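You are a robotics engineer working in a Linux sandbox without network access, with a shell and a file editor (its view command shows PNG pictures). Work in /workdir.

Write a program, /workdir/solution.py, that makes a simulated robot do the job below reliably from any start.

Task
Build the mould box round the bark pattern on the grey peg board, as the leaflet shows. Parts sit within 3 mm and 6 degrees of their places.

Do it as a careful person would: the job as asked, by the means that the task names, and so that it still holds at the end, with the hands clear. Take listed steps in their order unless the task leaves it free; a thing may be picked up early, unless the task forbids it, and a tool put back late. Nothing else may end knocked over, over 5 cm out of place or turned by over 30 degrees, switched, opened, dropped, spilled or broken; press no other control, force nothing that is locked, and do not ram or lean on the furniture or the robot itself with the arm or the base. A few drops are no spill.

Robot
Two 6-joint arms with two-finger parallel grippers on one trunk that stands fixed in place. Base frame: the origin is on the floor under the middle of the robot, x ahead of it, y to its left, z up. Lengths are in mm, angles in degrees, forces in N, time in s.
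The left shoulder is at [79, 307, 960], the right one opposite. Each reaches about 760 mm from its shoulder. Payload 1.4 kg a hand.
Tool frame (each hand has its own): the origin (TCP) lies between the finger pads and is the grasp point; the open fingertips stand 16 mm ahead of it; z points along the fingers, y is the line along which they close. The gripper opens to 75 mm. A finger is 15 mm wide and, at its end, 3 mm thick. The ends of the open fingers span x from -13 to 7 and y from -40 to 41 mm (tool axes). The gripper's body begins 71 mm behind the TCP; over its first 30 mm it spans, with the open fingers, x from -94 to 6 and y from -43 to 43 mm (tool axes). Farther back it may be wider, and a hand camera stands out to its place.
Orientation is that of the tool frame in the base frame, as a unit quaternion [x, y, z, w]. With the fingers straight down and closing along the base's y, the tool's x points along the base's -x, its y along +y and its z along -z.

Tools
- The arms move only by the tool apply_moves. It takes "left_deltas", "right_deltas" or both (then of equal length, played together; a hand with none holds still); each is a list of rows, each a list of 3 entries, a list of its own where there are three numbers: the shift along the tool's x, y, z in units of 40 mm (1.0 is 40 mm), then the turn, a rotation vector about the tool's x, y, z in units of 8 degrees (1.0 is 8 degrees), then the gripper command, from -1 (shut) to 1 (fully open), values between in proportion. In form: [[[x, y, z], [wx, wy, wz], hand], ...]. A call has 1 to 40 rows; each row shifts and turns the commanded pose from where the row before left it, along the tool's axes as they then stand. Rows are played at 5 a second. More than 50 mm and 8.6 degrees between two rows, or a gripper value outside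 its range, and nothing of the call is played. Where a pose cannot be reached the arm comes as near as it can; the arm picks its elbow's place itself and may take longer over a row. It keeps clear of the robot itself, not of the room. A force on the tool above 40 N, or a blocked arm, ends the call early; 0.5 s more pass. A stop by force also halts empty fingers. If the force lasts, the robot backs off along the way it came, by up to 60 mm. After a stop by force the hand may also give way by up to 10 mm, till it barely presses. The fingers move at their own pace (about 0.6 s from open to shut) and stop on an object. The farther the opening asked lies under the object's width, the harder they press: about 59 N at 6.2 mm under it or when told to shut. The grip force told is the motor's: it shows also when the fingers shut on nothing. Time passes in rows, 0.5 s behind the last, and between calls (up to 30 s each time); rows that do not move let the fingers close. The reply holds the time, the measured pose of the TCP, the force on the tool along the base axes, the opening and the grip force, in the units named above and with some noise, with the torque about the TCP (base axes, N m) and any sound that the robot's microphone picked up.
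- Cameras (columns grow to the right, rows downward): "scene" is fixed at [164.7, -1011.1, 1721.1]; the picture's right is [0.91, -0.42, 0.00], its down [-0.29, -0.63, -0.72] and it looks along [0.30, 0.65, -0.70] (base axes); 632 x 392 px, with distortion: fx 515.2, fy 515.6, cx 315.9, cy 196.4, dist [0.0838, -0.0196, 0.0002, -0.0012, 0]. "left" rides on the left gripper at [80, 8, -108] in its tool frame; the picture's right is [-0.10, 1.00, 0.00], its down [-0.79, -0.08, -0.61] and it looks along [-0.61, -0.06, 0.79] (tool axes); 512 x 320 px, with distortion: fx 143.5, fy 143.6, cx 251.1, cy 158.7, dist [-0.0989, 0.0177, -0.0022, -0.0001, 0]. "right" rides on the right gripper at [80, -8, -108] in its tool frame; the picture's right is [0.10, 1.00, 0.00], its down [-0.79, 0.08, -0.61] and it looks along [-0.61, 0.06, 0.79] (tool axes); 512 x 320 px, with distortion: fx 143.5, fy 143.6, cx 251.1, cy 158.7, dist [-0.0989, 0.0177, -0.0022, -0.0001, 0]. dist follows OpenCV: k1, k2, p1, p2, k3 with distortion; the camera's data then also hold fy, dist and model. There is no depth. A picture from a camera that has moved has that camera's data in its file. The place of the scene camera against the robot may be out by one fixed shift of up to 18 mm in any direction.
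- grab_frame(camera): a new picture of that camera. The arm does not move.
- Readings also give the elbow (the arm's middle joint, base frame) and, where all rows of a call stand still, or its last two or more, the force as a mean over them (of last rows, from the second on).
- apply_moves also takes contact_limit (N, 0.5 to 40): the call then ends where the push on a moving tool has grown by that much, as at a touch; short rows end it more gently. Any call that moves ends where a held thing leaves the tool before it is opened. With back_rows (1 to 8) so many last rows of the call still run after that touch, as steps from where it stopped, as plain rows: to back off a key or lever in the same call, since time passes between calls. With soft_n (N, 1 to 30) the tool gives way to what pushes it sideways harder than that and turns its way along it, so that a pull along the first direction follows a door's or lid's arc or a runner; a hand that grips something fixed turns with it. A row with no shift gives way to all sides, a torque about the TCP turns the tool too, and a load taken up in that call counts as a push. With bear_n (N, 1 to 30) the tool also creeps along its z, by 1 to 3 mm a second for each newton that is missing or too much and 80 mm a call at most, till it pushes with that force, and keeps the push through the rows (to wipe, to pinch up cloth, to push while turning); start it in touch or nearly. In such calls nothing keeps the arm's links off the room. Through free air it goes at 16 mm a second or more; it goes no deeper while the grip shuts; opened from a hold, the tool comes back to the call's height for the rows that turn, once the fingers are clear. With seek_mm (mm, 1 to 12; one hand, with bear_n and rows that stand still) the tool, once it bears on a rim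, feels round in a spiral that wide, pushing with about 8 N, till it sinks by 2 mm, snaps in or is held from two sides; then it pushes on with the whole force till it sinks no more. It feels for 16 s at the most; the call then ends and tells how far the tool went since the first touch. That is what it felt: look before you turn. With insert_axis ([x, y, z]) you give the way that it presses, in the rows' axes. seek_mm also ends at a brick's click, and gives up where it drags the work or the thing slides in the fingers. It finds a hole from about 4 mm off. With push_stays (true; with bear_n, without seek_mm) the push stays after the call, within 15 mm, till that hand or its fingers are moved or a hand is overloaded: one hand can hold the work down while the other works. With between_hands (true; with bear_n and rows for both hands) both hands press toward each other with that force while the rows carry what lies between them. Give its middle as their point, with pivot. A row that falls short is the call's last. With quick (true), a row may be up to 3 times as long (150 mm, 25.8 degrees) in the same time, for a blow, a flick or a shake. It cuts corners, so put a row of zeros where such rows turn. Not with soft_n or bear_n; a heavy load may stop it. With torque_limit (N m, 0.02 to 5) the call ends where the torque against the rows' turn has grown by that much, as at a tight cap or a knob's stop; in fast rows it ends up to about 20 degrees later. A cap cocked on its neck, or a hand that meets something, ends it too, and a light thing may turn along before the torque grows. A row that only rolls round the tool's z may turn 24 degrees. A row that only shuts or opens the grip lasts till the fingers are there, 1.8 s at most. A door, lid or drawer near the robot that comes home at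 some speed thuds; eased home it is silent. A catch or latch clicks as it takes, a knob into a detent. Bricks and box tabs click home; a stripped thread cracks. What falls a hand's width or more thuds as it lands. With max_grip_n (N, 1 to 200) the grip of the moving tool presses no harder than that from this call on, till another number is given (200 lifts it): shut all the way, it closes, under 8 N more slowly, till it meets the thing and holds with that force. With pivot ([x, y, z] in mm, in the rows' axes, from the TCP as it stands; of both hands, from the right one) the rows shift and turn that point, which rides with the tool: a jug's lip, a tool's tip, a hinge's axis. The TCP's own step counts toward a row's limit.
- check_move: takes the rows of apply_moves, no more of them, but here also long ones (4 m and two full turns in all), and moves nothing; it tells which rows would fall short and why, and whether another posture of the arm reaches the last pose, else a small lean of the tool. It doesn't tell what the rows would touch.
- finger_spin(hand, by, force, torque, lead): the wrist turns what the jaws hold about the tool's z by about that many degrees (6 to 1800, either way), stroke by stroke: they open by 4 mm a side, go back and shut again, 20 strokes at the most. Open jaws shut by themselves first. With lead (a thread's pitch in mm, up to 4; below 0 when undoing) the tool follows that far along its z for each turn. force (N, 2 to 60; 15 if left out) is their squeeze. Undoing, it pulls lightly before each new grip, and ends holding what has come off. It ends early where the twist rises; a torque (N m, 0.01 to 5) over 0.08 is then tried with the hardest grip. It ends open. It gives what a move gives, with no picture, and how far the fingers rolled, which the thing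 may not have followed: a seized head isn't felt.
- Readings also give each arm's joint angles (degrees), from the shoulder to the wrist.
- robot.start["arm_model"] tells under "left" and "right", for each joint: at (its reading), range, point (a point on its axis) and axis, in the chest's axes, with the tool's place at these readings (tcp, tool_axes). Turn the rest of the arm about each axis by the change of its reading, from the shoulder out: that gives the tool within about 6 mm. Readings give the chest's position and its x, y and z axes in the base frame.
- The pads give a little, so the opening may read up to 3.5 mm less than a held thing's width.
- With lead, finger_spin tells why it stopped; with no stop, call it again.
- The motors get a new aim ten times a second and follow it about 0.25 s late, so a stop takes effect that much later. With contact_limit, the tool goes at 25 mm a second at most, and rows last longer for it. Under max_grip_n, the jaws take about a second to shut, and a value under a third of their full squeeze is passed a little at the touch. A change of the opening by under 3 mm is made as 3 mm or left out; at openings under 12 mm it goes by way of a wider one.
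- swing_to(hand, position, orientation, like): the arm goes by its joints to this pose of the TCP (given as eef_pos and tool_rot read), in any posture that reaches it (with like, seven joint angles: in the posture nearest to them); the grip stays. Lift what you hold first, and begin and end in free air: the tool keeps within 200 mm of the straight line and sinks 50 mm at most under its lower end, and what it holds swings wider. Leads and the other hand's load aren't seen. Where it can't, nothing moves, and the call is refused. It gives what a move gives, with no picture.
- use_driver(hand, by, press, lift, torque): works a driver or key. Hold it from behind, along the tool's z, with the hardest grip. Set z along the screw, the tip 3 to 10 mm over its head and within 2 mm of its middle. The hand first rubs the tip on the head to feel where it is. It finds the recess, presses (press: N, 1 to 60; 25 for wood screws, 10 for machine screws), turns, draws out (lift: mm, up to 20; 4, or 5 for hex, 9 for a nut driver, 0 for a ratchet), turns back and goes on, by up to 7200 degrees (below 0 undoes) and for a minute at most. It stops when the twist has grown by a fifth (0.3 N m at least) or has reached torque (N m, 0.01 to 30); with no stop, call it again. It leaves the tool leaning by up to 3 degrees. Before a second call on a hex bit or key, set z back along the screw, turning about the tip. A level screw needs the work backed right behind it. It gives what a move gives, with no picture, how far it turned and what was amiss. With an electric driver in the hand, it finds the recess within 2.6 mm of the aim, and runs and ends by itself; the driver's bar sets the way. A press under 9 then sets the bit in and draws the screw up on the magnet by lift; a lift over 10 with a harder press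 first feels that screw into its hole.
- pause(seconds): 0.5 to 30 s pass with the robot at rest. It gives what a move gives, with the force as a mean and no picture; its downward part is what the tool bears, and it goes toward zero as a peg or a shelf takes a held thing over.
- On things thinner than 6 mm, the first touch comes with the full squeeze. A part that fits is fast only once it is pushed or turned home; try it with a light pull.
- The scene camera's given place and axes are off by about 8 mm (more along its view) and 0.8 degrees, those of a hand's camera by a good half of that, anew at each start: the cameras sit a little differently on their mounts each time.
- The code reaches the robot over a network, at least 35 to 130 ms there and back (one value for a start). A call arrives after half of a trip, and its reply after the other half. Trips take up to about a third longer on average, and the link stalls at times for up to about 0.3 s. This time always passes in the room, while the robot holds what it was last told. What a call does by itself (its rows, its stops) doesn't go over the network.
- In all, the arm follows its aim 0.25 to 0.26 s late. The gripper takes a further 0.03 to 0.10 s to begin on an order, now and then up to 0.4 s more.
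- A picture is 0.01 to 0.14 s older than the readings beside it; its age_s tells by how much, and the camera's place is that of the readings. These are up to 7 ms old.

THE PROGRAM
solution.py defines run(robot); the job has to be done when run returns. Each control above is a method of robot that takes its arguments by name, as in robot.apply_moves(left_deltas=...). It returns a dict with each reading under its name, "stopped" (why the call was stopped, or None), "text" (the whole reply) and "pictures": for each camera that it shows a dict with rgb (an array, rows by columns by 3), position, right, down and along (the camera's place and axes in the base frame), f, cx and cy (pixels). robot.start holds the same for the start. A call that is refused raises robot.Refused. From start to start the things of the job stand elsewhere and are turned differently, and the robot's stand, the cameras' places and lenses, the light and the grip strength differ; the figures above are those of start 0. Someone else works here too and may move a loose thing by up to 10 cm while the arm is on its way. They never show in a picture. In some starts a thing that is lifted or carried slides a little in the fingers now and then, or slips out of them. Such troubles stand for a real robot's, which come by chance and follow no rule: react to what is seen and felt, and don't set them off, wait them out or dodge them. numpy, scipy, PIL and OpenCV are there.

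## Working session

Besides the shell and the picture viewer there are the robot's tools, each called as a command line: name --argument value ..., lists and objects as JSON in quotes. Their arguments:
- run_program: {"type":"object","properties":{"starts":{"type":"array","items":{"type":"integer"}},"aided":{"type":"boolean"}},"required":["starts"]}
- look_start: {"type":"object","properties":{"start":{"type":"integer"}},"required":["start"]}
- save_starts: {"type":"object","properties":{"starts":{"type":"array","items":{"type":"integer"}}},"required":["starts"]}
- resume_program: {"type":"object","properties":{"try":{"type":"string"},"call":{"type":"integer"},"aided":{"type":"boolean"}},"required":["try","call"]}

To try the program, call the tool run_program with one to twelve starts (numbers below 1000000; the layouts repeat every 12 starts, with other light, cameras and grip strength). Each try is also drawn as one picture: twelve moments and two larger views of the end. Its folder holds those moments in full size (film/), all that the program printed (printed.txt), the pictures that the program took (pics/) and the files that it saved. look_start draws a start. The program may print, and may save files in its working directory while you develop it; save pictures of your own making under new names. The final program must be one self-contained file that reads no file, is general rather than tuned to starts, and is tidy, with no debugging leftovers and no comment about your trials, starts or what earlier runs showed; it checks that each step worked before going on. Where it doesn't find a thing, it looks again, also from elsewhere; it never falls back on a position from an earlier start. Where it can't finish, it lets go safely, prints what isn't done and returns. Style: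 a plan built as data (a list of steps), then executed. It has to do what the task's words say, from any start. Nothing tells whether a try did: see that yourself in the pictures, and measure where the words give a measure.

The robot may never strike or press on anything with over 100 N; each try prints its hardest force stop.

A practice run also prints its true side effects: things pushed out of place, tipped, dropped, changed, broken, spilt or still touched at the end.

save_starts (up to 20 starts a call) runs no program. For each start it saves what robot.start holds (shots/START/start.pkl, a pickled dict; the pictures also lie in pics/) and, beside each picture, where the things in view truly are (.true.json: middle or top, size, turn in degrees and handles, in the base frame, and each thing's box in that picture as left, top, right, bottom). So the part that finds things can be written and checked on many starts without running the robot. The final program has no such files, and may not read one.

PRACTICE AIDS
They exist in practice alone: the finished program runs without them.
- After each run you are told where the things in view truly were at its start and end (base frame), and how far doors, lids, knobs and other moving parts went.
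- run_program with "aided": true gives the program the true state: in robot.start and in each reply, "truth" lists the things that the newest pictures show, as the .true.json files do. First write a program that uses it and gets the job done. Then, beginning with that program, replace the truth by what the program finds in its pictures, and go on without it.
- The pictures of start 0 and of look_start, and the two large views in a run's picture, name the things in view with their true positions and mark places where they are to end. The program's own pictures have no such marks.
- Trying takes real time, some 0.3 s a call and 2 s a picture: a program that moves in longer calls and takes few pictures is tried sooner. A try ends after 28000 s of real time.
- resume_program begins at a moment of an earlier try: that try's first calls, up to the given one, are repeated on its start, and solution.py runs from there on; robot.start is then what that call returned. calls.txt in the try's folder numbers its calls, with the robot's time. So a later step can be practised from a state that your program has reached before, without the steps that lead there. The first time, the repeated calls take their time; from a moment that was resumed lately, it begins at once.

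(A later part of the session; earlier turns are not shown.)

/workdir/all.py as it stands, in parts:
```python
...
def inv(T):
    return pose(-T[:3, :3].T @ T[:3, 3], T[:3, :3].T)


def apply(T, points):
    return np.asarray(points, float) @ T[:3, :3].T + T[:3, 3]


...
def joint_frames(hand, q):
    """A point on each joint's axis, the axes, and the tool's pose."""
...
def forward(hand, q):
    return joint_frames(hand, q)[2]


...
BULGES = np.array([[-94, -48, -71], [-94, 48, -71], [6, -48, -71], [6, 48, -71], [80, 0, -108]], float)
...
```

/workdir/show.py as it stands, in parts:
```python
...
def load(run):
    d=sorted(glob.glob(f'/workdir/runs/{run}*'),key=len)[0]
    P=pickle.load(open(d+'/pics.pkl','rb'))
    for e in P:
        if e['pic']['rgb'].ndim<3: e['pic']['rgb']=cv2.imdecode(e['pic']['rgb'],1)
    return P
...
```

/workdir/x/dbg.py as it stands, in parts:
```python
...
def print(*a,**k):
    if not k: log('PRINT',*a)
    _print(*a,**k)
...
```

run_program --starts '[132,133,134,135,136,137,138,139,140,141,142,143]' --aided true

```text
start 132: the program ran to its end; ended at 1019 s after 539 calls; force stops 0; side effects: none; picture: runs/031_start132/film.png
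truly, at the start (base frame, mm): peg board middle [482.0, -165.0, 762.0], turned 96.0 degrees; corner post middle [685.0, -340.0, 773.0], turned -38.0 degrees; corner post middle [657.0, -135.0, 773.0], turned -63.0 degrees; corner post middle [764.0, -420.0, 773.0], turned 170.0 degrees; corner post middle [414.0, -518.0, 773.0], turned -83.0 degrees; long mould wall middle [561.0, 221.0, 777.0], turned -2.0 degrees; notched mould wall middle [559.0, 171.0, 777.0], turned -2.0 degrees; long mould wall middle [558.0, 121.0, 777.0], turned -2.0 degrees; notched mould wall middle [556.0, 71.0, 777.0], turned -2.0 degrees; bark pattern middle [410.0, 51.0, 749.0], turned 124.0 degrees; wooden bridge middle [397.0, -391.0, 750.0], turned 78.0 degrees; sprue pin middle [698.0, -235.0, 774.0], turned 170.0 degrees; vent pin middle [501.0, -403.0, 779.0], turned -109.0 degrees; silicone beaker middle [465.0, 440.0, 918.0], turned -90.0 degrees; air filter middle [465.0, 365.0, 896.0], turned -90.0 degrees; blue pump valve middle [555.0, 380.0, 905.0], turned -90.0 degrees
truly, at the end (base frame, mm): peg board middle [482.0, -165.0, 762.0], turned 96.0 degrees; corner post middle [440.0, -240.0, 795.0], turned 7.0 degrees; corner post middle [539.0, -229.0, 795.0], turned 96.0 degrees; corner post middle [524.0, -90.0, 795.0], turned -174.0 degrees; corner post middle [424.0, -101.0, 795.0], turned -84.0 degrees; long mould wall middle [562.0, 222.0, 777.0], turned -2.0 degrees; notched mould wall middle [560.0, 172.0, 777.0], turned -2.0 degrees; long mould wall middle [558.0, 122.0, 777.0], turned -2.0 degrees; notched mould wall middle [556.0, 72.0, 777.0], turned -2.0 degrees; bark pattern middle [482.0, -165.0, 771.0], turned 96.0 degrees; wooden bridge middle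 [397.0, -391.0, 750.0], turned 78.0 degrees; sprue pin middle [698.0, -235.0, 774.0], turned 170.0 degrees; vent pin middle [501.0, -403.0, 779.0], turned -109.0 degrees; air filter middle [465.0, 365.0, 896.0], turned -90.0 degrees; silicone beaker middle [465.0, 440.0, 918.0], turned -90.0 degrees; blue pump valve middle [555.0, 380.0, 905.0], turned -90.0 degrees
Setback: the right arm stopped: (practice drop) the held thing left the tool.
Setback: the right arm stopped: (practice drop) the held thing left the tool.
Setback: the right arm stopped: (practice drop) the held thing left the tool.
Setback: the right arm stopped: (practice drop) the held thing left the tool.
Setback: no hand can take the post as it seems to lie.
Setback: the right arm is held back.
Setback: the right arm is held back.
Stopping: (practice) all drops recovered.
Not done: set the four posts on their pegs; slide the notched walls into the grooves; slide the long walls into the grooves; lay the bridge in the notches; put the sprue pin in the red hole; put the vent pin in the yellow hole; check the box from three sides.

start 133: the program ran to its end; ended at 1032 s after 540 calls; force stops 0; side effects: none; picture: runs/031_start133/film.png
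truly, at the start (base frame, mm): peg board middle [389.0, -177.0, 762.0], turned -16.0 degrees; corner post middle [487.0, -411.0, 773.0], turned 166.0 degrees; corner post middle [584.0, -526.0, 773.0], turned -52.0 degrees; corner post middle [626.0, -71.0, 773.0], turned 148.0 degrees; corner post middle [628.0, -299.0, 773.0], turned -12.0 degrees; long mould wall middle [545.0, 205.0, 777.0], turned 5.0 degrees; notched mould wall middle [550.0, 155.0, 777.0], turned 5.0 degrees; long mould wall middle [554.0, 105.0, 777.0], turned 5.0 degrees; notched mould wall middle [559.0, 55.0, 777.0], turned 5.0 degrees; bark pattern middle [362.0, 95.0, 749.0], turned 1.0 degrees; wooden bridge middle [308.0, -470.0, 750.0], turned -100.0 degrees; sprue pin middle [384.0, -519.0, 774.0], turned 142.0 degrees; vent pin middle [381.0, -416.0, 779.0], turned -85.0 degrees; silicone beaker middle [365.0, 440.0, 918.0], turned -90.0 degrees; air filter middle [365.0, 365.0, 896.0], turned -90.0 degrees; blue pump valve middle [455.0, 380.0, 905.0], turned -90.0 degrees
truly, at the end (base frame, mm): peg board middle [389.0, -176.0, 762.0], turned -16.0 degrees; corner post middle [337.0, -109.0, 795.0], turned -107.0 degrees; corner post middle [471.0, -148.0, 795.0], turned 164.0 degrees; corner post middle [443.0, -244.0, 795.0], turned 74.0 degrees; corner post middle [308.0, -205.0, 795.0], turned -17.0 degrees; long mould wall middle [545.0, 205.0, 777.0], turned 5.0 degrees; notched mould wall middle [550.0, 155.0, 777.0], turned 5.0 degrees; long mould wall middle [554.0, 105.0, 777.0], turned 5.0 degrees; notched mould wall middle [559.0, 55.0, 777.0], turned 5.0 degrees; bark pattern middle [389.0, -177.0, 771.0], turned -16.0 degrees; wooden bridge middle [308.0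, -470.0, 750.0], turned -100.0 degrees; sprue pin middle [384.0, -519.0, 774.0], turned 142.0 degrees; vent pin middle [378.0, -416.0, 779.0], turned -87.0 degrees; air filter middle [365.0, 365.0, 896.0], turned -90.0 degrees; silicone beaker middle [365.0, 440.0, 918.0], turned -90.0 degrees; blue pump valve middle [455.0, 380.0, 905.0], turned -90.0 degrees
Setback: the pattern has slid in the fingers.
Setback: the right arm stopped: (practice drop) the held thing left the tool.
Setback: the right arm stopped: (practice drop) the held thing left the tool.
Setback: the right arm stopped: (practice drop) the held thing left the tool.
Setback: the right arm stopped: (practice drop) the held thing left the tool.
Setback: the post is not where it was.
Stopping: (practice) all drops recovered.
Not done: set the four posts on their pegs; slide the notched walls into the grooves; slide the long walls into the grooves; lay the bridge in the notches; put the sprue pin in the red hole; put the vent pin in the yellow hole; check the box from three sides.

start 134: the program ran to its end; ended at 1458 s after 815 calls; force stops 0; side effects: none; picture: runs/031_start134/film.png
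truly, at the start (base frame, mm): peg board middle [523.0, 39.0, 762.0], turned 176.0 degrees; corner post middle [565.0, -116.0, 773.0], turned 34.0 degrees; corner post middle [438.0, -215.0, 773.0], turned 77.0 degrees; corner post middle [432.0, -270.0, 773.0], turned 6.0 degrees; corner post middle [686.0, -115.0, 773.0], turned -30.0 degrees; long mould wall middle [628.0, 363.0, 777.0], turned -24.0 degrees; notched mould wall middle [607.0, 317.0, 777.0], turned -24.0 degrees; long mould wall middle [586.0, 272.0, 777.0], turned -24.0 degrees; notched mould wall middle [566.0, 226.0, 777.0], turned -24.0 degrees; bark pattern middle [401.0, 202.0, 749.0], turned -30.0 degrees; wooden bridge middle [354.0, -262.0, 750.0], turned 67.0 degrees; sprue pin middle [693.0, -214.0, 774.0], turned 131.0 degrees; vent pin middle [550.0, -252.0, 779.0], turned -79.0 degrees; silicone beaker middle [416.0, 640.0, 918.0], turned -90.0 degrees; blue pump valve middle [506.0, 580.0, 905.0], turned -90.0 degrees; small slotted disc middle [436.0, -515.0, 752.0], turned -73.0 degrees
truly, at the end (base frame, mm): peg board middle [492.0, 60.0, 762.0], turned -168.0 degrees; corner post middle [413.0, 94.0, 795.0], turned -78.0 degrees; corner post middle [434.0, -4.0, 795.0], turned 12.0 degrees; corner post middle [571.0, 25.0, 795.0], turned 102.0 degrees; corner post middle [549.0, 124.0, 795.0], turned -168.0 degrees; long mould wall middle [628.0, 363.0, 777.0], turned -24.0 degrees; notched mould wall middle [607.0, 317.0, 777.0], turned -24.0 degrees; long mould wall middle [586.0, 272.0, 777.0], turned -24.0 degrees; notched mould wall middle [566.0, 226.0, 777.0], turned -24.0 degrees; bark pattern middle [491.0, 60.0, 771.0], turned 12.0 degrees; wooden bridge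 middle [354.0, -262.0, 750.0], turned 67.0 degrees; sprue pin middle [693.0, -214.0, 774.0], turned 131.0 degrees; vent pin middle [550.0, -252.0, 779.0], turned -79.0 degrees; air filter middle [416.0, 565.0, 896.0], turned -90.0 degrees; small slotted disc middle [436.0, -515.0, 752.0], turned -73.0 degrees; silicone beaker middle [416.0, 640.0, 918.0], turned -90.0 degrees
Setback: the right arm stopped: (practice drop) the held thing left the tool.
Setback: the left arm stopped: (practice drop) the held thing left the tool.
Setback: the right arm stopped: (practice drop) the held thing left the tool.
Setback: the right arm is held back.
Setback: the post is not where it was.
Setback: the post has slid in the fingers.
Setback: the left arm cannot reach that far.
Setback: the right arm stopped: (practice drop) the held thing left the tool.
Setback: no hand can take the post as it seems to lie.
Stopping: (practice) all drops recovered.
Not done: set the four posts on their pegs; slide the notched walls into the grooves; slide the long walls into the grooves; lay the bridge in the notches; put the sprue pin in the red hole; put the vent pin in the yellow hole; check the box from three sides.

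start 135: the program ran to its end; ended at 1037 s after 537 calls; force stops 0; side effects: none; picture: runs/031_start135/film.png
truly, at the start (base frame, mm): peg board middle [496.0, -110.0, 762.0], turned -89.0 degrees; corner post middle [621.0, -148.0, 773.0], turned 70.0 degrees; corner post middle [581.0, -403.0, 773.0], turned -100.0 degrees; corner post middle [337.0, -133.0, 773.0], turned 45.0 degrees; corner post middle [641.0, -213.0, 773.0], turned -37.0 degrees; long mould wall middle [538.0, 222.0, 777.0], turned 1.0 degrees; notched mould wall middle [539.0, 172.0, 777.0], turned 1.0 degrees; long mould wall middle [539.0, 122.0, 777.0], turned 1.0 degrees; notched mould wall middle [540.0, 72.0, 777.0], turned 1.0 degrees; bark pattern middle [421.0, 227.0, 749.0], turned 175.0 degrees; wooden bridge middle [619.0, -276.0, 750.0], turned 171.0 degrees; sprue pin middle [675.0, -26.0, 774.0], turned 11.0 degrees; vent pin middle [431.0, -340.0, 779.0], turned -95.0 degrees; air filter middle [415.0, 415.0, 896.0], turned -90.0 degrees; silicone beaker middle [415.0, 490.0, 918.0], turned -90.0 degrees; blue pump valve middle [505.0, 430.0, 905.0], turned -90.0 degrees
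truly, at the end (base frame, mm): peg board middle [496.0, -110.0, 762.0], turned -89.0 degrees; corner post middle [445.0, -41.0, 795.0], turned -89.0 degrees; corner post middle [545.0, -39.0, 795.0], turned -179.0 degrees; corner post middle [447.0, -181.0, 795.0], turned 1.0 degrees; corner post middle [547.0, -179.0, 795.0], turned 91.0 degrees; long mould wall middle [538.0, 222.0, 777.0], turned 1.0 degrees; notched mould wall middle [539.0, 172.0, 777.0], turned 1.0 degrees; long mould wall middle [539.0, 122.0, 777.0], turned 1.0 degrees; notched mould wall middle [540.0, 72.0, 777.0], turned 1.0 degrees; bark pattern middle [497.0, -110.0, 771.0], turned 91.0 degrees; wooden bridge middle [619.0, -276.0, 750.0], turned 171.0 degrees; sprue pin middle [675.0, -26.0, 774.0], turned 11.0 degrees; vent pin middle [431.0, -340.0, 779.0], turned -95.0 degrees; air filter middle [415.0, 415.0, 896.0], turned -90.0 degrees; silicone beaker middle [415.0, 490.0, 918.0], turned -90.0 degrees; blue pump valve middle [505.0, 430.0, 905.0], turned -90.0 degrees
Setback: the right arm stopped: (practice drop) the held thing left the tool.
Setback: the right arm stopped: (practice drop) the held thing left the tool.
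Setback: the right arm stopped: (practice drop) the held thing left the tool.
Setback: the right arm stopped: (practice drop) the held thing left the tool.
Stopping: (practice) all drops recovered.
Not done: set the four posts on their pegs; slide the notched walls into the grooves; slide the long walls into the grooves; lay the bridge in the notches; put the sprue pin in the red hole; put the vent pin in the yellow hole; check the box from three sides.

start 136: the program ran to its end; ended at 1149 s after 677 calls; force stops 0; side effects: none; picture: runs/031_start136/film.png
truly, at the start (base frame, mm): peg board middle [627.0, 35.0, 762.0], turned 5.0 degrees; corner post middle [640.0, -259.0, 773.0], turned 49.0 degrees; corner post middle [467.0, -7.0, 773.0], turned 67.0 degrees; corner post middle [521.0, -331.0, 773.0], turned 121.0 degrees; corner post middle [752.0, -262.0, 773.0], turned -56.0 degrees; long mould wall middle [586.0, 332.0, 777.0], turned -25.0 degrees; notched mould wall middle [565.0, 287.0, 777.0], turned -25.0 degrees; long mould wall middle [544.0, 241.0, 777.0], turned -25.0 degrees; notched mould wall middle [523.0, 196.0, 777.0], turned -25.0 degrees; bark pattern middle [388.0, 286.0, 749.0], turned 76.0 degrees; wooden bridge middle [667.0, -92.0, 750.0], turned 178.0 degrees; sprue pin middle [553.0, -174.0, 774.0], turned -82.0 degrees; vent pin middle [416.0, -152.0, 779.0], turned -85.0 degrees; air filter middle [466.0, 565.0, 896.0], turned -90.0 degrees; silicone beaker middle [466.0, 640.0, 918.0], turned -90.0 degrees; small slotted disc middle [486.0, -515.0, 752.0], turned -73.0 degrees
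truly, at the end (base frame, mm): peg board middle [588.0, 46.0, 762.0], turned 24.0 degrees; corner post middle [672.0, 29.0, 795.0], turned 114.0 degrees; corner post middle [545.0, -29.0, 795.0], turned 24.0 degrees; corner post middle [631.0, 120.0, 795.0], turned -156.0 degrees; corner post middle [504.0, 62.0, 795.0], turned -66.0 degrees; long mould wall middle [586.0, 332.0, 777.0], turned -25.0 degrees; notched mould wall middle [565.0, 287.0, 777.0], turned -25.0 degrees; long mould wall middle [544.0, 241.0, 777.0], turned -25.0 degrees; notched mould wall middle [523.0, 196.0, 777.0], turned -25.0 degrees; bark pattern middle [588.0, 45.0, 771.0], turned 24.0 degrees; wooden bridge middle [667.0, -92.0, 750.0], turned 178.0 degrees; sprue pin middle [553.0, -174.0, 774.0], turned -82.0 degrees; vent pin middle [416.0, -152.0, 779.0], turned -85.0 degrees; air filter middle [466.0, 565.0, 896.0], turned -90.0 degrees; silicone beaker middle [466.0, 640.0, 918.0], turned -90.0 degrees; small slotted disc middle [486.0, -515.0, 752.0], turned -73.0 degrees
Setback: the right arm stopped: (practice drop) the held thing left the tool.
Setback: the right arm stopped: (practice drop) the held thing left the tool.
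Setback: the right arm stopped: (practice drop) the held thing left the tool.
Setback: the right arm stopped: (practice drop) the held thing left the tool.
Setback: the post is not where it was.
Stopping: (practice) all drops recovered.
Not done: set the four posts on their pegs; slide the notched walls into the grooves; slide the long walls into the grooves; lay the bridge in the notches; put the sprue pin in the red hole; put the vent pin in the yellow hole; check the box from three sides.

start 137: the program ran to its end; ended at 962 s after 510 calls; force stops 0; side effects: none; picture: runs/031_start137/film.png
truly, at the start (base frame, mm): peg board middle [507.0, -82.0, 762.0], turned -84.0 degrees; corner post middle [365.0, -182.0, 773.0], turned 72.0 degrees; corner post middle [585.0, -497.0, 773.0], turned -87.0 degrees; corner post middle [694.0, -126.0, 773.0], turned 43.0 degrees; corner post middle [641.0, -315.0, 773.0], turned -87.0 degrees; long mould wall middle [544.0, 224.0, 777.0], turned -6.0 degrees; notched mould wall middle [539.0, 175.0, 777.0], turned -6.0 degrees; long mould wall middle [534.0, 125.0, 777.0], turned -6.0 degrees; notched mould wall middle [528.0, 75.0, 777.0], turned -6.0 degrees; bark pattern middle [389.0, 258.0, 749.0], turned 174.0 degrees; wooden bridge middle [497.0, -417.0, 750.0], turned -176.0 degrees; sprue pin middle [700.0, -269.0, 774.0], turned 179.0 degrees; vent pin middle [393.0, -331.0, 779.0], turned -118.0 degrees; silicone beaker middle [415.0, 490.0, 918.0], turned -90.0 degrees; air filter middle [415.0, 415.0, 896.0], turned -90.0 degrees; blue pump valve middle [505.0, 430.0, 905.0], turned -90.0 degrees
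truly, at the end (base frame, mm): peg board middle [507.0, -82.0, 762.0], turned -84.0 degrees; corner post middle [450.0, -17.0, 795.0], turned -84.0 degrees; corner post middle [465.0, -157.0, 795.0], turned 6.0 degrees; corner post middle [564.0, -146.0, 795.0], turned 96.0 degrees; corner post middle [549.0, -7.0, 795.0], turned -174.0 degrees; long mould wall middle [544.0, 224.0, 777.0], turned -6.0 degrees; notched mould wall middle [539.0, 175.0, 777.0], turned -6.0 degrees; long mould wall middle [534.0, 125.0, 777.0], turned -6.0 degrees; notched mould wall middle [528.0, 75.0, 777.0], turned -6.0 degrees; bark pattern middle [507.0, -82.0, 771.0], turned 96.0 degrees; wooden bridge middle [506.0, -420.0, 750.0], turned -176.0 degrees; sprue pin middle [700.0, -269.0, 774.0], turned 179.0 degrees; vent pin middle [393.0, -331.0, 779.0], turned -118.0 degrees; air filter middle [415.0, 415.0, 896.0], turned -90.0 degrees; silicone beaker middle [415.0, 490.0, 918.0], turned -90.0 degrees; blue pump valve middle [505.0, 430.0, 905.0], turned -90.0 degrees
Setback: the right arm stopped: (practice drop) the held thing left the tool.
Setback: the right arm stopped: (practice drop) the held thing left the tool.
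Setback: the right arm stopped: (practice drop) the held thing left the tool.
Setback: the right arm stopped: (practice drop) the held thing left the tool.
Setback: the post is not where it was.
Stopping: (practice) all drops recovered.
Not done: set the four posts on their pegs; slide the notched walls into the grooves; slide the long walls into the grooves; lay the bridge in the notches; put the sprue pin in the red hole; put the vent pin in the yellow hole; check the box from three sides.

start 138: the program ran to its end; ended at 879 s after 508 calls; force stops 0; side effects: none; picture: runs/031_start138/film.png
truly, at the start (base frame, mm): peg board middle [576.0, -49.0, 762.0], turned -77.0 degrees; corner post middle [406.0, -212.0, 773.0], turned -150.0 degrees; corner post middle [670.0, -329.0, 773.0], turned -98.0 degrees; corner post middle [410.0, -130.0, 773.0], turned 157.0 degrees; corner post middle [686.0, -413.0, 773.0], turned -132.0 degrees; long mould wall middle [562.0, 268.0, 777.0], turned -9.0 degrees; notched mould wall middle [555.0, 218.0, 777.0], turned -9.0 degrees; long mould wall middle [547.0, 169.0, 777.0], turned -9.0 degrees; notched mould wall middle [540.0, 119.0, 777.0], turned -9.0 degrees; bark pattern middle [538.0, 347.0, 749.0], turned -8.0 degrees; wooden bridge middle [561.0, -431.0, 750.0], turned -8.0 degrees; sprue pin middle [587.0, -240.0, 774.0], turned 104.0 degrees; vent pin middle [490.0, -286.0, 779.0], turned -125.0 degrees; air filter middle [465.0, 465.0, 896.0], turned -90.0 degrees; silicone beaker middle [466.0, 540.0, 918.0], turned -90.0 degrees; blue pump valve middle [555.0, 480.0, 905.0], turned -90.0 degrees
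truly, at the end (base frame, mm): peg board middle [537.0, -43.0, 762.0], turned -56.0 degrees; corner post middle [539.0, 44.0, 795.0], turned -146.0 degrees; corner post middle [456.0, -13.0, 795.0], turned -56.0 degrees; corner post middle [618.0, -72.0, 795.0], turned 124.0 degrees; corner post middle [535.0, -128.0, 795.0], turned 34.0 degrees; long mould wall middle [562.0, 268.0, 777.0], turned -9.0 degrees; notched mould wall middle [555.0, 218.0, 777.0], turned -9.0 degrees; long mould wall middle [547.0, 169.0, 777.0], turned -9.0 degrees; notched mould wall middle [540.0, 119.0, 777.0], turned -9.0 degrees; bark pattern middle [537.0, -42.0, 771.0], turned -55.0 degrees; wooden bridge middle [561.0, -431.0, 750.0], turned -8.0 degrees; sprue pin middle [587.0, -240.0, 774.0], turned 104.0 degrees; vent pin middle [490.0, -286.0, 779.0], turned -125.0 degrees; air filter middle [465.0, 465.0, 896.0], turned -90.0 degrees; silicone beaker middle [466.0, 540.0, 918.0], turned -90.0 degrees; blue pump valve middle [555.0, 480.0, 905.0], turned -90.0 degrees
Setback: the right arm stopped: (practice drop) the held thing left the tool.
Setback: the right arm stopped: (practice drop) the held thing left the tool.
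Setback: the right arm stopped: (practice drop) the held thing left the tool.
Setback: the right arm stopped: (practice drop) the held thing left the tool.
Setback: no hand can take the post as it seems to lie.
Stopping: (practice) all drops recovered.
Not done: set the four posts on their pegs; slide the notched walls into the grooves; slide the long walls into the grooves; lay the bridge in the notches; put the sprue pin in the red hole; put the vent pin in the yellow hole; check the box from three sides.

start 139: the program ran to its end; ended at 1036 s after 544 calls; force stops 0; side effects: none; picture: runs/031_start139/film.png
truly, at the start (base frame, mm): peg board middle [503.0, 24.0, 762.0], turned -92.0 degrees; corner post middle [527.0, -129.0, 773.0], turned 44.0 degrees; corner post middle [598.0, -372.0, 773.0], turned -171.0 degrees; corner post middle [636.0, -78.0, 773.0], turned -147.0 degrees; corner post middle [426.0, -120.0, 773.0], turned -38.0 degrees; long mould wall middle [581.0, 338.0, 777.0], turned -9.0 degrees; notched mould wall middle [573.0, 288.0, 777.0], turned -9.0 degrees; long mould wall middle [565.0, 239.0, 777.0], turned -9.0 degrees; notched mould wall middle [556.0, 190.0, 777.0], turned -9.0 degrees; bark pattern middle [428.0, 249.0, 749.0], turned 176.0 degrees; wooden bridge middle [532.0, -248.0, 750.0], turned 73.0 degrees; sprue pin middle [644.0, -131.0, 774.0], turned 131.0 degrees; vent pin middle [415.0, -281.0, 779.0], turned -96.0 degrees; air filter middle [416.0, 515.0, 896.0], turned -90.0 degrees; silicone beaker middle [416.0, 590.0, 918.0], turned -90.0 degrees; blue pump valve middle [506.0, 530.0, 905.0], turned -90.0 degrees
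truly, at the end (base frame, mm): peg board middle [503.0, 24.0, 762.0], turned -92.0 degrees; corner post middle [551.0, -48.0, 795.0], turned 89.0 degrees; corner post middle [455.0, 95.0, 795.0], turned -92.0 degrees; corner post middle [555.0, 93.0, 795.0], turned 179.0 degrees; corner post middle [451.0, -45.0, 795.0], turned -2.0 degrees; long mould wall middle [581.0, 338.0, 777.0], turned -9.0 degrees; notched mould wall middle [573.0, 288.0, 777.0], turned -9.0 degrees; long mould wall middle [565.0, 239.0, 777.0], turned -9.0 degrees; notched mould wall middle [556.0, 190.0, 777.0], turned -9.0 degrees; bark pattern middle [504.0, 24.0, 771.0], turned 88.0 degrees; wooden bridge middle [532.0, -248.0, 750.0], turned 73.0 degrees; sprue pin middle [644.0, -131.0, 774.0], turned 131.0 degrees; vent pin middle [415.0, -281.0, 779.0], turned -96.0 degrees; air filter middle [416.0, 515.0, 896.0], turned -90.0 degrees; silicone beaker middle [416.0, 590.0, 918.0], turned -90.0 degrees; blue pump valve middle [506.0, 530.0, 905.0], turned -90.0 degrees
Setback: the right arm stopped: (practice drop) the held thing left the tool.
Setback: the right arm stopped: (practice drop) the held thing left the tool.
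Setback: the right arm stopped: (practice drop) the held thing left the tool.
Setback: the right arm stopped: (practice drop) the held thing left the tool.
Setback: the right arm fell short.
Setback: the right arm fell short.
Setback: the right arm fell short.
Stopping: (practice) all drops recovered.
Not done: set the four posts on their pegs; slide the notched walls into the grooves; slide the long walls into the grooves; lay the bridge in the notches; put the sprue pin in the red hole; put the vent pin in the yellow hole; check the box from three sides.

start 140: the program ran to its end; ended at 1194 s after 605 calls; force stops 0; side effects: none; picture: runs/031_start140/film.png
truly, at the start (base frame, mm): peg board middle [359.0, -168.0, 762.0], turned -80.0 degrees; corner post middle [553.0, -285.0, 773.0], turned 13.0 degrees; corner post middle [534.0, -459.0, 773.0], turned 117.0 degrees; corner post middle [546.0, -27.0, 773.0], turned 52.0 degrees; corner post middle [538.0, -351.0, 773.0], turned -141.0 degrees; long mould wall middle [536.0, 214.0, 777.0], turned -5.0 degrees; notched mould wall middle [531.0, 164.0, 777.0], turned -5.0 degrees; long mould wall middle [526.0, 114.0, 777.0], turned -5.0 degrees; notched mould wall middle [522.0, 64.0, 777.0], turned -5.0 degrees; bark pattern middle [525.0, -210.0, 749.0], turned -19.0 degrees; wooden bridge middle [305.0, -404.0, 750.0], turned 72.0 degrees; sprue pin middle [501.0, -515.0, 774.0], turned 86.0 degrees; vent pin middle [408.0, -454.0, 779.0], turned -81.0 degrees; air filter middle [365.0, 365.0, 896.0], turned -90.0 degrees; silicone beaker middle [365.0, 440.0, 918.0], turned -90.0 degrees; blue pump valve middle [455.0, 380.0, 905.0], turned -90.0 degrees
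truly, at the end (base frame, mm): peg board middle [359.0, -168.0, 762.0], turned -80.0 degrees; corner post middle [396.0, -90.0, 795.0], turned -170.0 degrees; corner post middle [298.0, -108.0, 795.0], turned -80.0 degrees; corner post middle [420.0, -229.0, 795.0], turned 99.0 degrees; corner post middle [322.0, -246.0, 795.0], turned 9.0 degrees; long mould wall middle [536.0, 214.0, 777.0], turned -5.0 degrees; notched mould wall middle [531.0, 164.0, 777.0], turned -5.0 degrees; long mould wall middle [526.0, 114.0, 777.0], turned -5.0 degrees; notched mould wall middle [522.0, 64.0, 777.0], turned -5.0 degrees; bark pattern middle [359.0, -168.0, 771.0], turned 100.0 degrees; wooden bridge middle [305.0, -404.0, 750.0], turned 72.0 degrees; sprue pin middle [501.0, -515.0, 774.0], turned 86.0 degrees; vent pin middle [399.0, -456.0, 779.0], turned -84.0 degrees; air filter middle [365.0, 365.0, 896.0], turned -90.0 degrees; silicone beaker middle [365.0, 440.0, 918.0], turned -90.0 degrees; blue pump valve middle [455.0, 380.0, 905.0], turned -90.0 degrees
Setback: the right arm stopped: (practice drop) the held thing left the tool.
Setback: the right arm stopped: (practice drop) the held thing left the tool.
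Setback: the right arm stopped: (practice drop) the held thing left the tool.
Setback: the right arm stopped in row 5 (right hand): the held thing left the tool; the commanded pose is now the measured one.
Setback: the right arm stopped: (practice drop) the held thing left the tool.
Setback: the post is not where it was.
Setback: the right arm cannot get there.
Stopping: (practice) all drops recovered.
Not done: set the four posts on their pegs; slide the notched walls into the grooves; slide the long walls into the grooves; lay the bridge in the notches; put the sprue pin in the red hole; put the vent pin in the yellow hole; check the box from three sides.

start 141: the program ran to its end; ended at 710 s after 390 calls; force stops 0; side effects: none; picture: runs/031_start141/film.png
truly, at the start (base frame, mm): peg board middle [495.0, -148.0, 762.0], turned -27.0 degrees; corner post middle [364.0, -498.0, 773.0], turned 139.0 degrees; corner post middle [416.0, -557.0, 773.0], turned 21.0 degrees; corner post middle [300.0, -214.0, 773.0], turned -6.0 degrees; corner post middle [595.0, -338.0, 773.0], turned 169.0 degrees; long mould wall middle [589.0, 170.0, 777.0], turned -38.0 degrees; notched mould wall middle [558.0, 131.0, 777.0], turned -38.0 degrees; long mould wall middle [527.0, 92.0, 777.0], turned -38.0 degrees; notched mould wall middle [496.0, 53.0, 777.0], turned -38.0 degrees; bark pattern middle [338.0, 68.0, 749.0], turned -97.0 degrees; wooden bridge middle [287.0, -349.0, 750.0], turned 90.0 degrees; sprue pin middle [322.0, -153.0, 774.0], turned -129.0 degrees; vent pin middle [424.0, -402.0, 779.0], turned -87.0 degrees; silicone beaker middle [365.0, 440.0, 918.0], turned -90.0 degrees; air filter middle [365.0, 365.0,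 896.0], turned -90.0 degrees; blue pump valve middle [455.0, 380.0, 905.0], turned -90.0 degrees
truly, at the end (base frame, mm): peg board middle [495.0, -148.0, 762.0], turned -27.0 degrees; corner post middle [455.0, -72.0, 795.0], turned -117.0 degrees; corner post middle [534.0, -224.0, 795.0], turned 63.0 degrees; corner post middle [410.0, -161.0, 795.0], turned -27.0 degrees; corner post middle [580.0, -135.0, 795.0], turned 153.0 degrees; long mould wall middle [589.0, 170.0, 777.0], turned -38.0 degrees; notched mould wall middle [558.0, 131.0, 777.0], turned -38.0 degrees; long mould wall middle [527.0, 92.0, 777.0], turned -38.0 degrees; notched mould wall middle [496.0, 53.0, 777.0], turned -38.0 degrees; bark pattern middle [495.0, -148.0, 771.0], turned 153.0 degrees; wooden bridge middle [287.0, -349.0, 750.0], turned 90.0 degrees; sprue pin middle [322.0, -153.0, 774.0], turned -129.0 degrees; vent pin middle [424.0, -402.0, 779.0], turned -87.0 degrees; air filter middle [365.0, 365.0, 896.0], turned -90.0 degrees; silicone beaker middle [365.0, 440.0, 918.0], turned -90.0 degrees; blue pump valve middle [455.0, 380.0, 905.0], turned -90.0 degrees
Setback: the right arm stopped: (practice drop) the held thing left the tool.
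Setback: the right arm stopped: (practice drop) the held thing left the tool.
Setback: the right arm stopped: (practice drop) the held thing left the tool.
Setback: the right arm stopped: (practice drop) the held thing left the tool.
Stopping: (practice) all drops recovered.
Not done: set the four posts on their pegs; slide the notched walls into the grooves; slide the long walls into the grooves; lay the bridge in the notches; put the sprue pin in the red hole; put the vent pin in the yellow hole; check the box from three sides.

start 142: the program ran to its end; ended at 721 s after 446 calls; force stops 0; side effects: none; picture: runs/031_start142/film.png
truly, at the start (base frame, mm): peg board middle [406.0, -167.0, 762.0], turned -82.0 degrees; corner post middle [262.0, -196.0, 773.0], turned 47.0 degrees; corner post middle [405.0, -492.0, 773.0], turned 55.0 degrees; corner post middle [554.0, -187.0, 773.0], turned 57.0 degrees; corner post middle [549.0, -313.0, 773.0], turned 144.0 degrees; long mould wall middle [520.0, 146.0, 777.0], turned -4.0 degrees; notched mould wall middle [517.0, 96.0, 777.0], turned -4.0 degrees; long mould wall middle [514.0, 47.0, 777.0], turned -4.0 degrees; notched mould wall middle [511.0, -3.0, 777.0], turned -4.0 degrees; bark pattern middle [381.0, 18.0, 749.0], turned 39.0 degrees; wooden bridge middle [338.0, -438.0, 750.0], turned 85.0 degrees; sprue pin middle [537.0, -135.0, 774.0], turned 118.0 degrees; vent pin middle [501.0, -451.0, 779.0], turned -70.0 degrees; silicone beaker middle [365.0, 440.0, 918.0], turned -90.0 degrees; air filter middle [365.0, 365.0, 896.0], turned -90.0 degrees; blue pump valve middle [455.0, 380.0, 905.0], turned -90.0 degrees
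truly, at the end (base frame, mm): peg board middle [406.0, -167.0, 762.0], turned -82.0 degrees; corner post middle [446.0, -91.0, 795.0], turned -172.0 degrees; corner post middle [367.0, -244.0, 795.0], turned 8.0 degrees; corner post middle [466.0, -229.0, 795.0], turned 97.0 degrees; corner post middle [347.0, -105.0, 795.0], turned -82.0 degrees; long mould wall middle [520.0, 146.0, 777.0], turned -4.0 degrees; notched mould wall middle [517.0, 96.0, 777.0], turned -4.0 degrees; long mould wall middle [514.0, 47.0, 777.0], turned -4.0 degrees; notched mould wall middle [511.0, -3.0, 777.0], turned -4.0 degrees; bark pattern middle [406.0, -168.0, 771.0], turned 98.0 degrees; wooden bridge middle [338.0, -438.0, 750.0], turned 85.0 degrees; sprue pin middle [537.0, -135.0, 774.0], turned 118.0 degrees; vent pin middle [501.0, -451.0, 779.0], turned -70.0 degrees; air filter middle [365.0, 365.0, 896.0], turned -90.0 degrees; silicone beaker middle [365.0, 440.0, 918.0], turned -90.0 degrees; blue pump valve middle [455.0, 380.0, 905.0], turned -90.0 degrees
Setback: the left arm stopped: (practice drop) the held thing left the tool.
Setback: the right arm stopped: (practice drop) the held thing left the tool.
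Setback: the right arm stopped: (practice drop) the held thing left the tool.
Setback: the right arm stopped: (practice drop) the held thing left the tool.
Stopping: (practice) all drops recovered.
Not done: set the four posts on their pegs; slide the notched walls into the grooves; slide the long walls into the grooves; lay the bridge in the notches; put the sprue pin in the red hole; put the vent pin in the yellow hole; check the box from three sides.

start 143: the program ran to its end; ended at 1121 s after 576 calls; force stops 0; side effects: none; picture: runs/031_start143/film.png
truly, at the start (base frame, mm): peg board middle [468.0, -152.0, 762.0], turned -65.0 degrees; corner post middle [553.0, -344.0, 773.0], turned -100.0 degrees; corner post middle [612.0, -387.0, 773.0], turned -119.0 degrees; corner post middle [694.0, -491.0, 773.0], turned 154.0 degrees; corner post middle [644.0, -244.0, 773.0], turned -11.0 degrees; long mould wall middle [512.0, 176.0, 777.0], turned -1.0 degrees; notched mould wall middle [510.0, 126.0, 777.0], turned -1.0 degrees; long mould wall middle [509.0, 76.0, 777.0], turned -1.0 degrees; notched mould wall middle [508.0, 26.0, 777.0], turned -1.0 degrees; bark pattern middle [371.0, 185.0, 749.0], turned 170.0 degrees; wooden bridge middle [274.0, -85.0, 750.0], turned 76.0 degrees; sprue pin middle [322.0, -352.0, 774.0], turned 163.0 degrees; vent pin middle [483.0, -411.0, 779.0], turned -93.0 degrees; silicone beaker middle [365.0, 440.0, 918.0], turned -90.0 degrees; air filter middle [365.0, 365.0, 896.0], turned -90.0 degrees; blue pump valve middle [455.0, 380.0, 905.0], turned -90.0 degrees
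truly, at the end (base frame, mm): peg board middle [468.0, -152.0, 762.0], turned -65.0 degrees; corner post middle [393.0, -110.0, 795.0], turned -65.0 degrees; corner post middle [484.0, -67.0, 795.0], turned -155.0 degrees; corner post middle [650.0, -473.0, 755.0], turned -113.0 degrees; corner post middle [543.0, -194.0, 795.0], turned 115.0 degrees; long mould wall middle [512.0, 176.0, 777.0], turned -1.0 degrees; notched mould wall middle [510.0, 126.0, 777.0], turned -1.0 degrees; long mould wall middle [509.0, 76.0, 777.0], turned -1.0 degrees; notched mould wall middle [508.0, 26.0, 777.0], turned -1.0 degrees; bark pattern middle [469.0, -152.0, 771.0], turned 115.0 degrees; wooden bridge middle [269.0, -79.0, 750.0], turned 77.0 degrees; sprue pin middle [322.0, -352.0, 774.0], turned 163.0 degrees; vent pin middle [483.0, -411.0, 779.0], turned -93.0 degrees; air filter middle [365.0, 365.0, 896.0], turned -90.0 degrees; silicone beaker middle [365.0, 440.0, 918.0], turned -90.0 degrees; blue pump valve middle [455.0, 380.0, 905.0], turned -90.0 degrees
Setback: the right arm stopped: (practice drop) the held thing left the tool.
Setback: the right arm stopped: (practice drop) the held thing left the tool.
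Setback: the right arm stopped: (practice drop) the held thing left the tool.
Setback: the right arm stopped: (practice drop) the held thing left the tool.
Setback: the right arm is held back.
Setback: the fingers did not close on the post.
Setback: the right arm fell short.
Stopping: no hand has a way to go on.
Not done: set the four posts on their pegs; slide the notched walls into the grooves; slide the long walls into the grooves; lay the bridge in the notches; put the sprue pin in the red hole; put the vent pin in the yellow hole; check the box from three sides.
```

```bash
cd /workdir && grep -v "cands\|votes" runs/031_start143/debug.txt | tail -62 | cut -c1-200
```

```text
[407 795s]   settled [0.4 0.1 1.1] rot [-0.1 -0.1 -0.2] 
[408 796s]   hold 29.6 [-0.  -1.5  1.4  0.4  0.2  0.2]
[411 799s]   pic 79 l board0:0.82 post10:0.79  inhand [-0.3 -0.1  1.4  0.   0.1 -0.2] err [-1.3  0.2  0.4] tilt 89/89
[416 811s]   watch (array([ 314.6, -110.1,  866. ]), '186')
[419 812s]   pic 80 l *bridge8:0.17,0.12 post10:0.64,0.71  inhand [-0.1 -0.1  0.6 -0.1  0.3 -0. ] err [-0.8 -0.5  1.1] tilt 1/1
[421 817s]   settled [ 0.3 -0.  -0.4] rot [-0.3 -0.4  0.2] 
[422 819s]   pressed [ 3.4 -4.5  5.9] lag [-0.   0.5 -0.5 -0.4  0.4  0.3] F [-1.0, 1.9, 5.3] open 29.6
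[428 823s]   pic 82 l board0:0.89,0.79 *bridge8:0.30,0.13 post10:0.59,0.66   
[428 823s] PICK post10 right [385.5  14.8 739.5] yaw -75 tilt 0 pitch 20>20 tcp [ 0.  0. 36.] cost 1.7 -> [485.3 -64.5 760.1] yaw -154 tilt 0 seat
[437 869s]   pic 84 r board0:0.80 *bridge8:0.23 *notchedW4:0.36 post10:0.71   
[440 871s]   pic 85 r board0:0.88 post10:0.67   
[442 874s]   settled [-0.7  0.3 -0.7] rot [ 0.1 -0.2 -0. ] 
[443 876s]   hold 29.6 [-1.2 -0.4 -1.4 -0.1 -0.  -0.2]
[446 878s]   pic 86 r board0:0.90 post10:0.60  inhand [-1.2  0.  -1.3 -0.1  0.1 -0. ] err [-1.  -0.7  1.2] tilt 1/1
[451 890s]   watch (array([353.5,  28.3, 869.7]), '225')
[454 891s]   pic 87 r board0:0.83,0.78 post10:0.59,0.93  inhand [-1.2  0.  -1.5 -0.   0.2  0. ] err [-0.7  0.3  1.9] tilt 1/1
[458 896s]   pic 89 r board0:0.85,0.77 post10:0.56,0.85  inhand [-1.   0.1 -1.6 -0.   0.3  0. ] err [-0.5 -0.1  1.5] tilt 1/1
[461 900s]   settled [-0.3 -0.3 -1.1] rot [ 0.1 -0.4 -0.3] 
[462 901s]   pressed [-0.1  0.4  1.6] lag [ 0.1  0.7 -0.1 -0.1 -0.2  0.3] F [2.4, 1.3, 1.9] open 29.6
[463 903s]   pressed [ 0.2  0.2 10.2] lag [ 0.1  1.7  0.9 -1.9 -0.3  0.5] F [-0.5, -0.9, 5.6] open 29.6
[469 908s]   pic 91 r board0:0.86,0.77 post10:0.57,0.67   
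[476 920s]   pic 93 r board0:0.82   
[480 924s]   pic 94 r board0:0.85   
[484 930s]   pic 95 r board0:0.89   
[484 930s] ADOPT bridge8 [270.2 -79.1 739. ] yaw 78 tilt 0
[484 930s]       truth {'centre': [269.0, -79.0, 750.0], 'yaw': 77.0, 'tilt': 0} est centre [270.2 -79.1 749. ]
[484 930s]   SEATED post10 [ 0.1 -0.4  0.4 -0.  -0.6  0.2]
[484 930s] PICK post12 right [ 733.9 -363.1  760.2] yaw 10 tilt 89 pitch 49>40 tcp [-10.    8.4  33. ] cost 28.8 -> [ 363.3 -243.3  753.7] yaw 135 tilt 90 stage
[488 952s]   pic 96 r post12:0.46   
[491 955s]   pic 97 r post12:0.45   
[493 958s] PRINT Setback: the right arm is held back.
[493 958s] PICK post12 right [ 734.1 -363.2  760.2] yaw 9 tilt 89 pitch 49>40 tcp [-10.    8.4  33. ] cost 36.9 -> [ 363.3 -243.3  753.7] yaw 135 tilt 90 stage
[499 976s]   pic 98 r post12:0.49   
[502 979s]   pic 99 r post12:0.38   
[510 988s]   settled [ 0.5 -0.2  2.1] rot [ 0.5 -0.3 -0.1] 
[512 991s] PRINT Setback: the fingers did not close on the post.
[517 997s]   pic 100 r board0:0.79   
[521 1002s]   pic 101 r board0:0.81   
[525 1007s]   pic 102 r board0:0.88   
[525 1007s] ADOPT post12 [ 688.3 -484.3  753.7] yaw 178 tilt 90
[525 1007s]       truth {'centre': [651.0, -474.0, 755.0], 'yaw': -108.0, 'tilt': 90} est centre [ 658.4 -470.5  753.8]
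[525 1007s] PICK post12 right [ 688.3 -484.3  753.7] yaw 178 tilt 90 pitch 35>35 tcp [-4.9  0.  36.4] cost 22.8 -> [ 356.5 -288.6  753.7] yaw 120 tilt 90 stage
[529 1042s]   pic 103 r post12:0.64   
[532 1045s]   pic 104 r post12:0.64   
[536 1050s]   settled [ 0.3 -0.1  0.4] rot [ 0.4 -0.3 -0. ] 
[537 1051s]   hold 29.8 [-1.6  0.2 -1.2 -0.4  0.1  0.1]
[540 1054s]   pic 105 r post12:0.79  inhand [-1.6 -0.  -1.4 -0.2  0.2 -0.2] err [ 2.7  0.4 -0.2] tilt 88/88
[545 1065s]   watch (array([ 461.2, -113.7,  872.3]), '243')
[548 1066s]   pic 106 r post12:0.70,0.91  inhand [-1.7 -0.1 -1.8 -0.2  0.3 -0.1] err [-0.2 -0.9  1.1] tilt 90/90
[550 1072s]    !! None ['right hand out of reach, approached as far as the arm can: row 1 (row 1: the arm would meet the other arm; short by 20.0 mm and 3.0 degrees)']
[550 1072s] PRINT Setback: the right arm fell short.
[552 1074s] ONWARD 199 False False
[552 1074s] PRINT Stopping: no hand has a way to go on.
[553 1088s] ONWARD 199 False False
[558 1099s]   SWING STRAINED [-0.  -0.8  2.7 -2.6 -0.2 -0.4]
[558 1099s]   watch None
[560 1100s]   pic 108 r post12:0.73  inhand [-1.7 -0.1 -1.7 -0.2  0.3 -0.1] err [ 1.6 -0.3  3. ] tilt 93/93
[567 1109s]   settled [ 0.8 -0.7  3. ] rot [ 0.4 -0.4 -0.2] 
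[568 1111s]   pressed [-0.4  1.6  7.3] lag [-0.3  1.5  0.6 -1.5 -0.4  0.2] F [-0.7, 0.2, 2.8] open 29.8
[573 1115s]   pic 109 r post12:0.71   
[576 1121s] PRINT Not done: set the four posts on their pegs; slide the notched walls into the grooves; slide the long walls into the grooves; lay the bridge in the notches; put the sprue pin in the r
[576 1121s] END real 4535 110 pics
```

```bash
cd /workdir && grep -h "truth {\|leaning" runs/031_*/debug.txt | awk '/leaning/{n++} /truth/{print}END{print n" leaning searches"}' | grep -v "'tilt': 0\|'tilt': 90" | cut -c1-170 | head -30; grep -h "END real" runs/031_*/debug.txt | tr '\n' ' '; grep -B3 -A3 "fell short" runs/031_start139/debug.txt | grep -v "cands\|votes" | cut -c1-330
```

```text
[280 483s]       truth {'centre': [533.0, -310.0, 769.0], 'yaw': 163.0, 'tilt': 61} est centre [ 539.6 -305.3  765.9]
[221 401s]       truth {'centre': [399.0, -456.0, 779.0], 'yaw': -84.0, 'tilt': 4} est centre [ 396.  -458.2  778.7]
129 leaning searches
[539 1018s] END real 3557 110 pics [540 1031s] END real 4925 108 pics [814 1458s] END real 4800 170 pics [537 1036s] END real 3893 107 pics [677 1148s] END real 4227 144 pics [510 962s] END real 3509 106 pics [508 878s] END real 2624 108 pics [544 1036s] END real 3758 106 pics [605 1194s] END real 4647 124 pics [390 709s] END real 2214 83 pics [446 721s] END real 1953 91 pics [576 1121s] END real 4535 110 pics [422 848s]   watch (array([456. ,  98.9, 866.6]), '202')
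[425 849s]   pic 84 r post12:0.79,0.70  inhand [-2.   0.2  0.1 -0.3  0.7  0. ] err [1.4 0.7 1.1] tilt 1/1
[426 854s]    !! None ["right hand out of reach, approached as far as the arm can: row 10 (row 10: the arm would meet the robot's body; short by 8.0 mm and 1.0 degrees)"]
[426 854s] PRINT Setback: the right arm fell short.
[428 856s] ONWARD 19.20799699575067 [340.  -80.  737.2] yaw 60 tilt 0 False
[435 870s]   watch (array([457.7,  30.2, 868.3]), '195')
[438 871s]   pic 86 r post12:0.77,0.77  inhand [-2.   0.3  0.1 -0.5  0.7  0. ] err [1.  1.  1.5] tilt 1/2
[439 876s]    !! None ["right hand out of reach, approached as far as the arm can: row 11 (row 11: the arm would meet the robot's body; short by 5.0 mm and 0.0 degrees)"]
[439 876s] PRINT Setback: the right arm fell short.
[441 878s] ONWARD 19.27116397761006 [340.  140.  737.1] yaw 75 tilt 0 False
[446 889s]   watch None
[448 891s]   pic 88 r post12:0.75  inhand [-2.   0.2  0.1 -0.5  0.7  0.1] err [ 1.3 -0.4  1.1] tilt 1/1
[449 894s]    !! None ["right hand out of reach, approached as far as the arm can: row 9 (row 9: the arm would meet the robot's body; short by 11.0 mm and 0.0 degrees)"]
[449 894s] PRINT Setback: the right arm fell short.
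[451 896s] ONWARD 19.280526634293285 [360.  -40.  737.1] yaw -165 tilt 0 False
[457 918s]   watch (array([316.6,  64.5, 866.3]), '164')
[460 919s]   pic 89 r post12:0.71,0.64  inhand [-1.9  0.1 -0.3 -0.6  0.7 -0.1] err [1.4 0.9 1.8] tilt 1/2
```

```bash
cd /workdir && cat x/probe_body.py | head -40; grep -n "PICK post12\|ONWARD" runs/031_start139/debug.txt | cut -c1-200; cat > t.py <<'E'
from show import *
P=load('031_start139')
for i in (84,86,88,89):
    e=P[i];T=forward(e['h'],e['joints']);C=e['camera']@inv(e['mount'])
    print(i,e['joints'].round(0),'read tcp',T[:3,3].round(),'true tcp',C[:3,3].round(),'cam read',apply(T,BULGES[-1]).round(),'cam true',apply(C,BULGES[-1]).round(),'z',T[:3,2].round(2),'wrist',joint_frames(e['h'],e['joints'])[0][4].round())
E
python3 t.py; grep -h "meet the" runs/0[23]*/debug.txt | cut -c1-170 | sort | uniq -c | sort -rn | head
```

```text
import pickle,re
def run(robot):
    world=World();out=[]
    hand='right';arm=Arm(robot,world,hand)
    T0=forward(hand,arm.joints)
    def rows_to(A,B):
        step=untwist(inv(A)@B);return [list(step[:3]/40),list(step[3:]/8),1.0]
    for y,yaw,pitch,z in product(range(-450,1,75),(-90,-45,0,45,90),(0,20,40),(780,830)):
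        xs=np.arange(440,120,-10.)
        Ts=[pose([440,y,900],downward(yaw,pitch))]+[pose([x,y,z],downward(yaw,pitch)) for x in xs]
        Ts=[T for T in Ts if arm.margin(T)>2]
        if len(Ts)<3: continue
        rows=[rows_to(A,B) for A,B in zip([T0]+Ts,Ts)]
        try: r=robot.check_move(right_deltas=rows)
        except robot.Refused as e: print('refused',e);continue
        out.append((y,yaw,pitch,z,Ts,r['text']))
        if len(out)%40==1: print(y,yaw,pitch,z,len(Ts),r['text'][:500])
    pickle.dump(out,open('probe.pkl','wb'))
135:[286 547s] PICK post12 right [638.  -77.1 737.2] yaw -147 tilt 0 pitch 50>50 tcp [ 8.4 -0.  63.1] cost 8.0 -> [555.4  93.4 759.2] yaw 179 tilt 0 seat
182:[398 791s] PICK post12 right [552.8 -97.4 752.4] yaw -57 tilt 90 pitch 35>-55 tcp [ 0.   4.9 49.4] cost 21.6 -> [340.  -20.  737.3] yaw 60 tilt 0 stage
192:[428 856s] ONWARD 19.20799699575067 [340.  -80.  737.2] yaw 60 tilt 0 False
197:[441 878s] ONWARD 19.27116397761006 [340.  140.  737.1] yaw 75 tilt 0 False
202:[451 896s] ONWARD 19.280526634293285 [360.  -40.  737.1] yaw -165 tilt 0 False
208:[469 931s] PICK post12 left [361.8 -36.7 738.2] yaw -165 tilt 0 pitch 25>25 tcp [ 0.  0. 36.] cost 1.9 -> [555.3  93.2 759. ] yaw 179 tilt 0 seat
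84 [ 70.  39.  95.  60.  53. -74.] read tcp [334. -16. 908.] true tcp [334. -19. 902.] cam read [ 298.    4. 1036.] cam true [ 301.    1. 1031.] z [ 0.71 -0.4  -0.58] wrist [194.  64. 969.]
86 [ 66.  27. 114.  46.  54. -81.] read tcp [336. -75. 912.] true tcp [335. -77. 907.] cam read [ 300.  -57. 1040.] cam true [ 301.  -60. 1036.] z [ 0.71 -0.39 -0.58] wrist [196.   3. 973.]
88 [ 76.  61.  52.  68.  54. -88.] read tcp [334. 144. 912.] true tcp [335. 141. 904.] cam read [ 294.  154. 1040.] cam true [ 298.  151. 1032.] z [ 0.79 -0.2  -0.58] wrist [178. 184. 973.]
89 [ 17.  30. 109.  39. -52.  92.] read tcp [359. -43. 897.] true tcp [360. -46. 900.] cam read [ 371.  -77. 1027.] cam true [ 372.  -82. 1029.] z [-0.22  0.76 -0.61] wrist [ 403. -195.  965.]
      1 [745 972s]    !! None ['right hand out of reach, approached as far as the arm can: row 1 (row 1: the arm would meet the other arm; short by 5.0 mm and 0.0 degrees)']
      1 [550 1072s]    !! None ['right hand out of reach, approached as far as the arm can: row 1 (row 1: the arm would meet the other arm; short by 20.0 mm and 3.0 degrees)']
      1 [449 894s]    !! None ["right hand out of reach, approached as far as the arm can: row 9 (row 9: the arm would meet the robot's body; short by 11.0 mm and 0.0 degrees)"]
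      1 [439 876s]    !! None ["right hand out of reach, approached as far as the arm can: row 11 (row 11: the arm would meet the robot's body; short by 5.0 mm and 0.0 degrees)"]
      1 [426 854s]    !! None ["right hand out of reach, approached as far as the arm can: row 10 (row 10: the arm would meet the robot's body; short by 8.0 mm and 1.0 degrees)"]
      1 [359 456s]    !! None ['right hand out of reach, approached as far as the arm can: row 1 (row 1: the arm would meet the other arm; short by 31.0 mm and 3.0 degrees)']
      1 [358 455s]    !! None ['right hand out of reach, approached as far as the arm can: row 1 (row 1: the arm would meet the other arm; short by 5.0 mm and 1.0 degrees)']
      1 [354 452s]    !! None ['right hand out of reach, approached as far as the arm can: row 5 (row 5: the arm would meet the other arm; short by 8.0 mm and 0.0 degrees)']
      1 [349 445s]    !! None ['right hand out of reach, approached as far as the arm can: row 1 (row 1: the arm would meet the other arm; short by 4.0 mm and 0.0 degrees)']
      1 [348 445s]    !! None ['right hand out of reach, approached as far as the arm can: row 1 (row 1: the arm would meet the other arm; short by 6.0 mm and 0.0 degrees)']
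```

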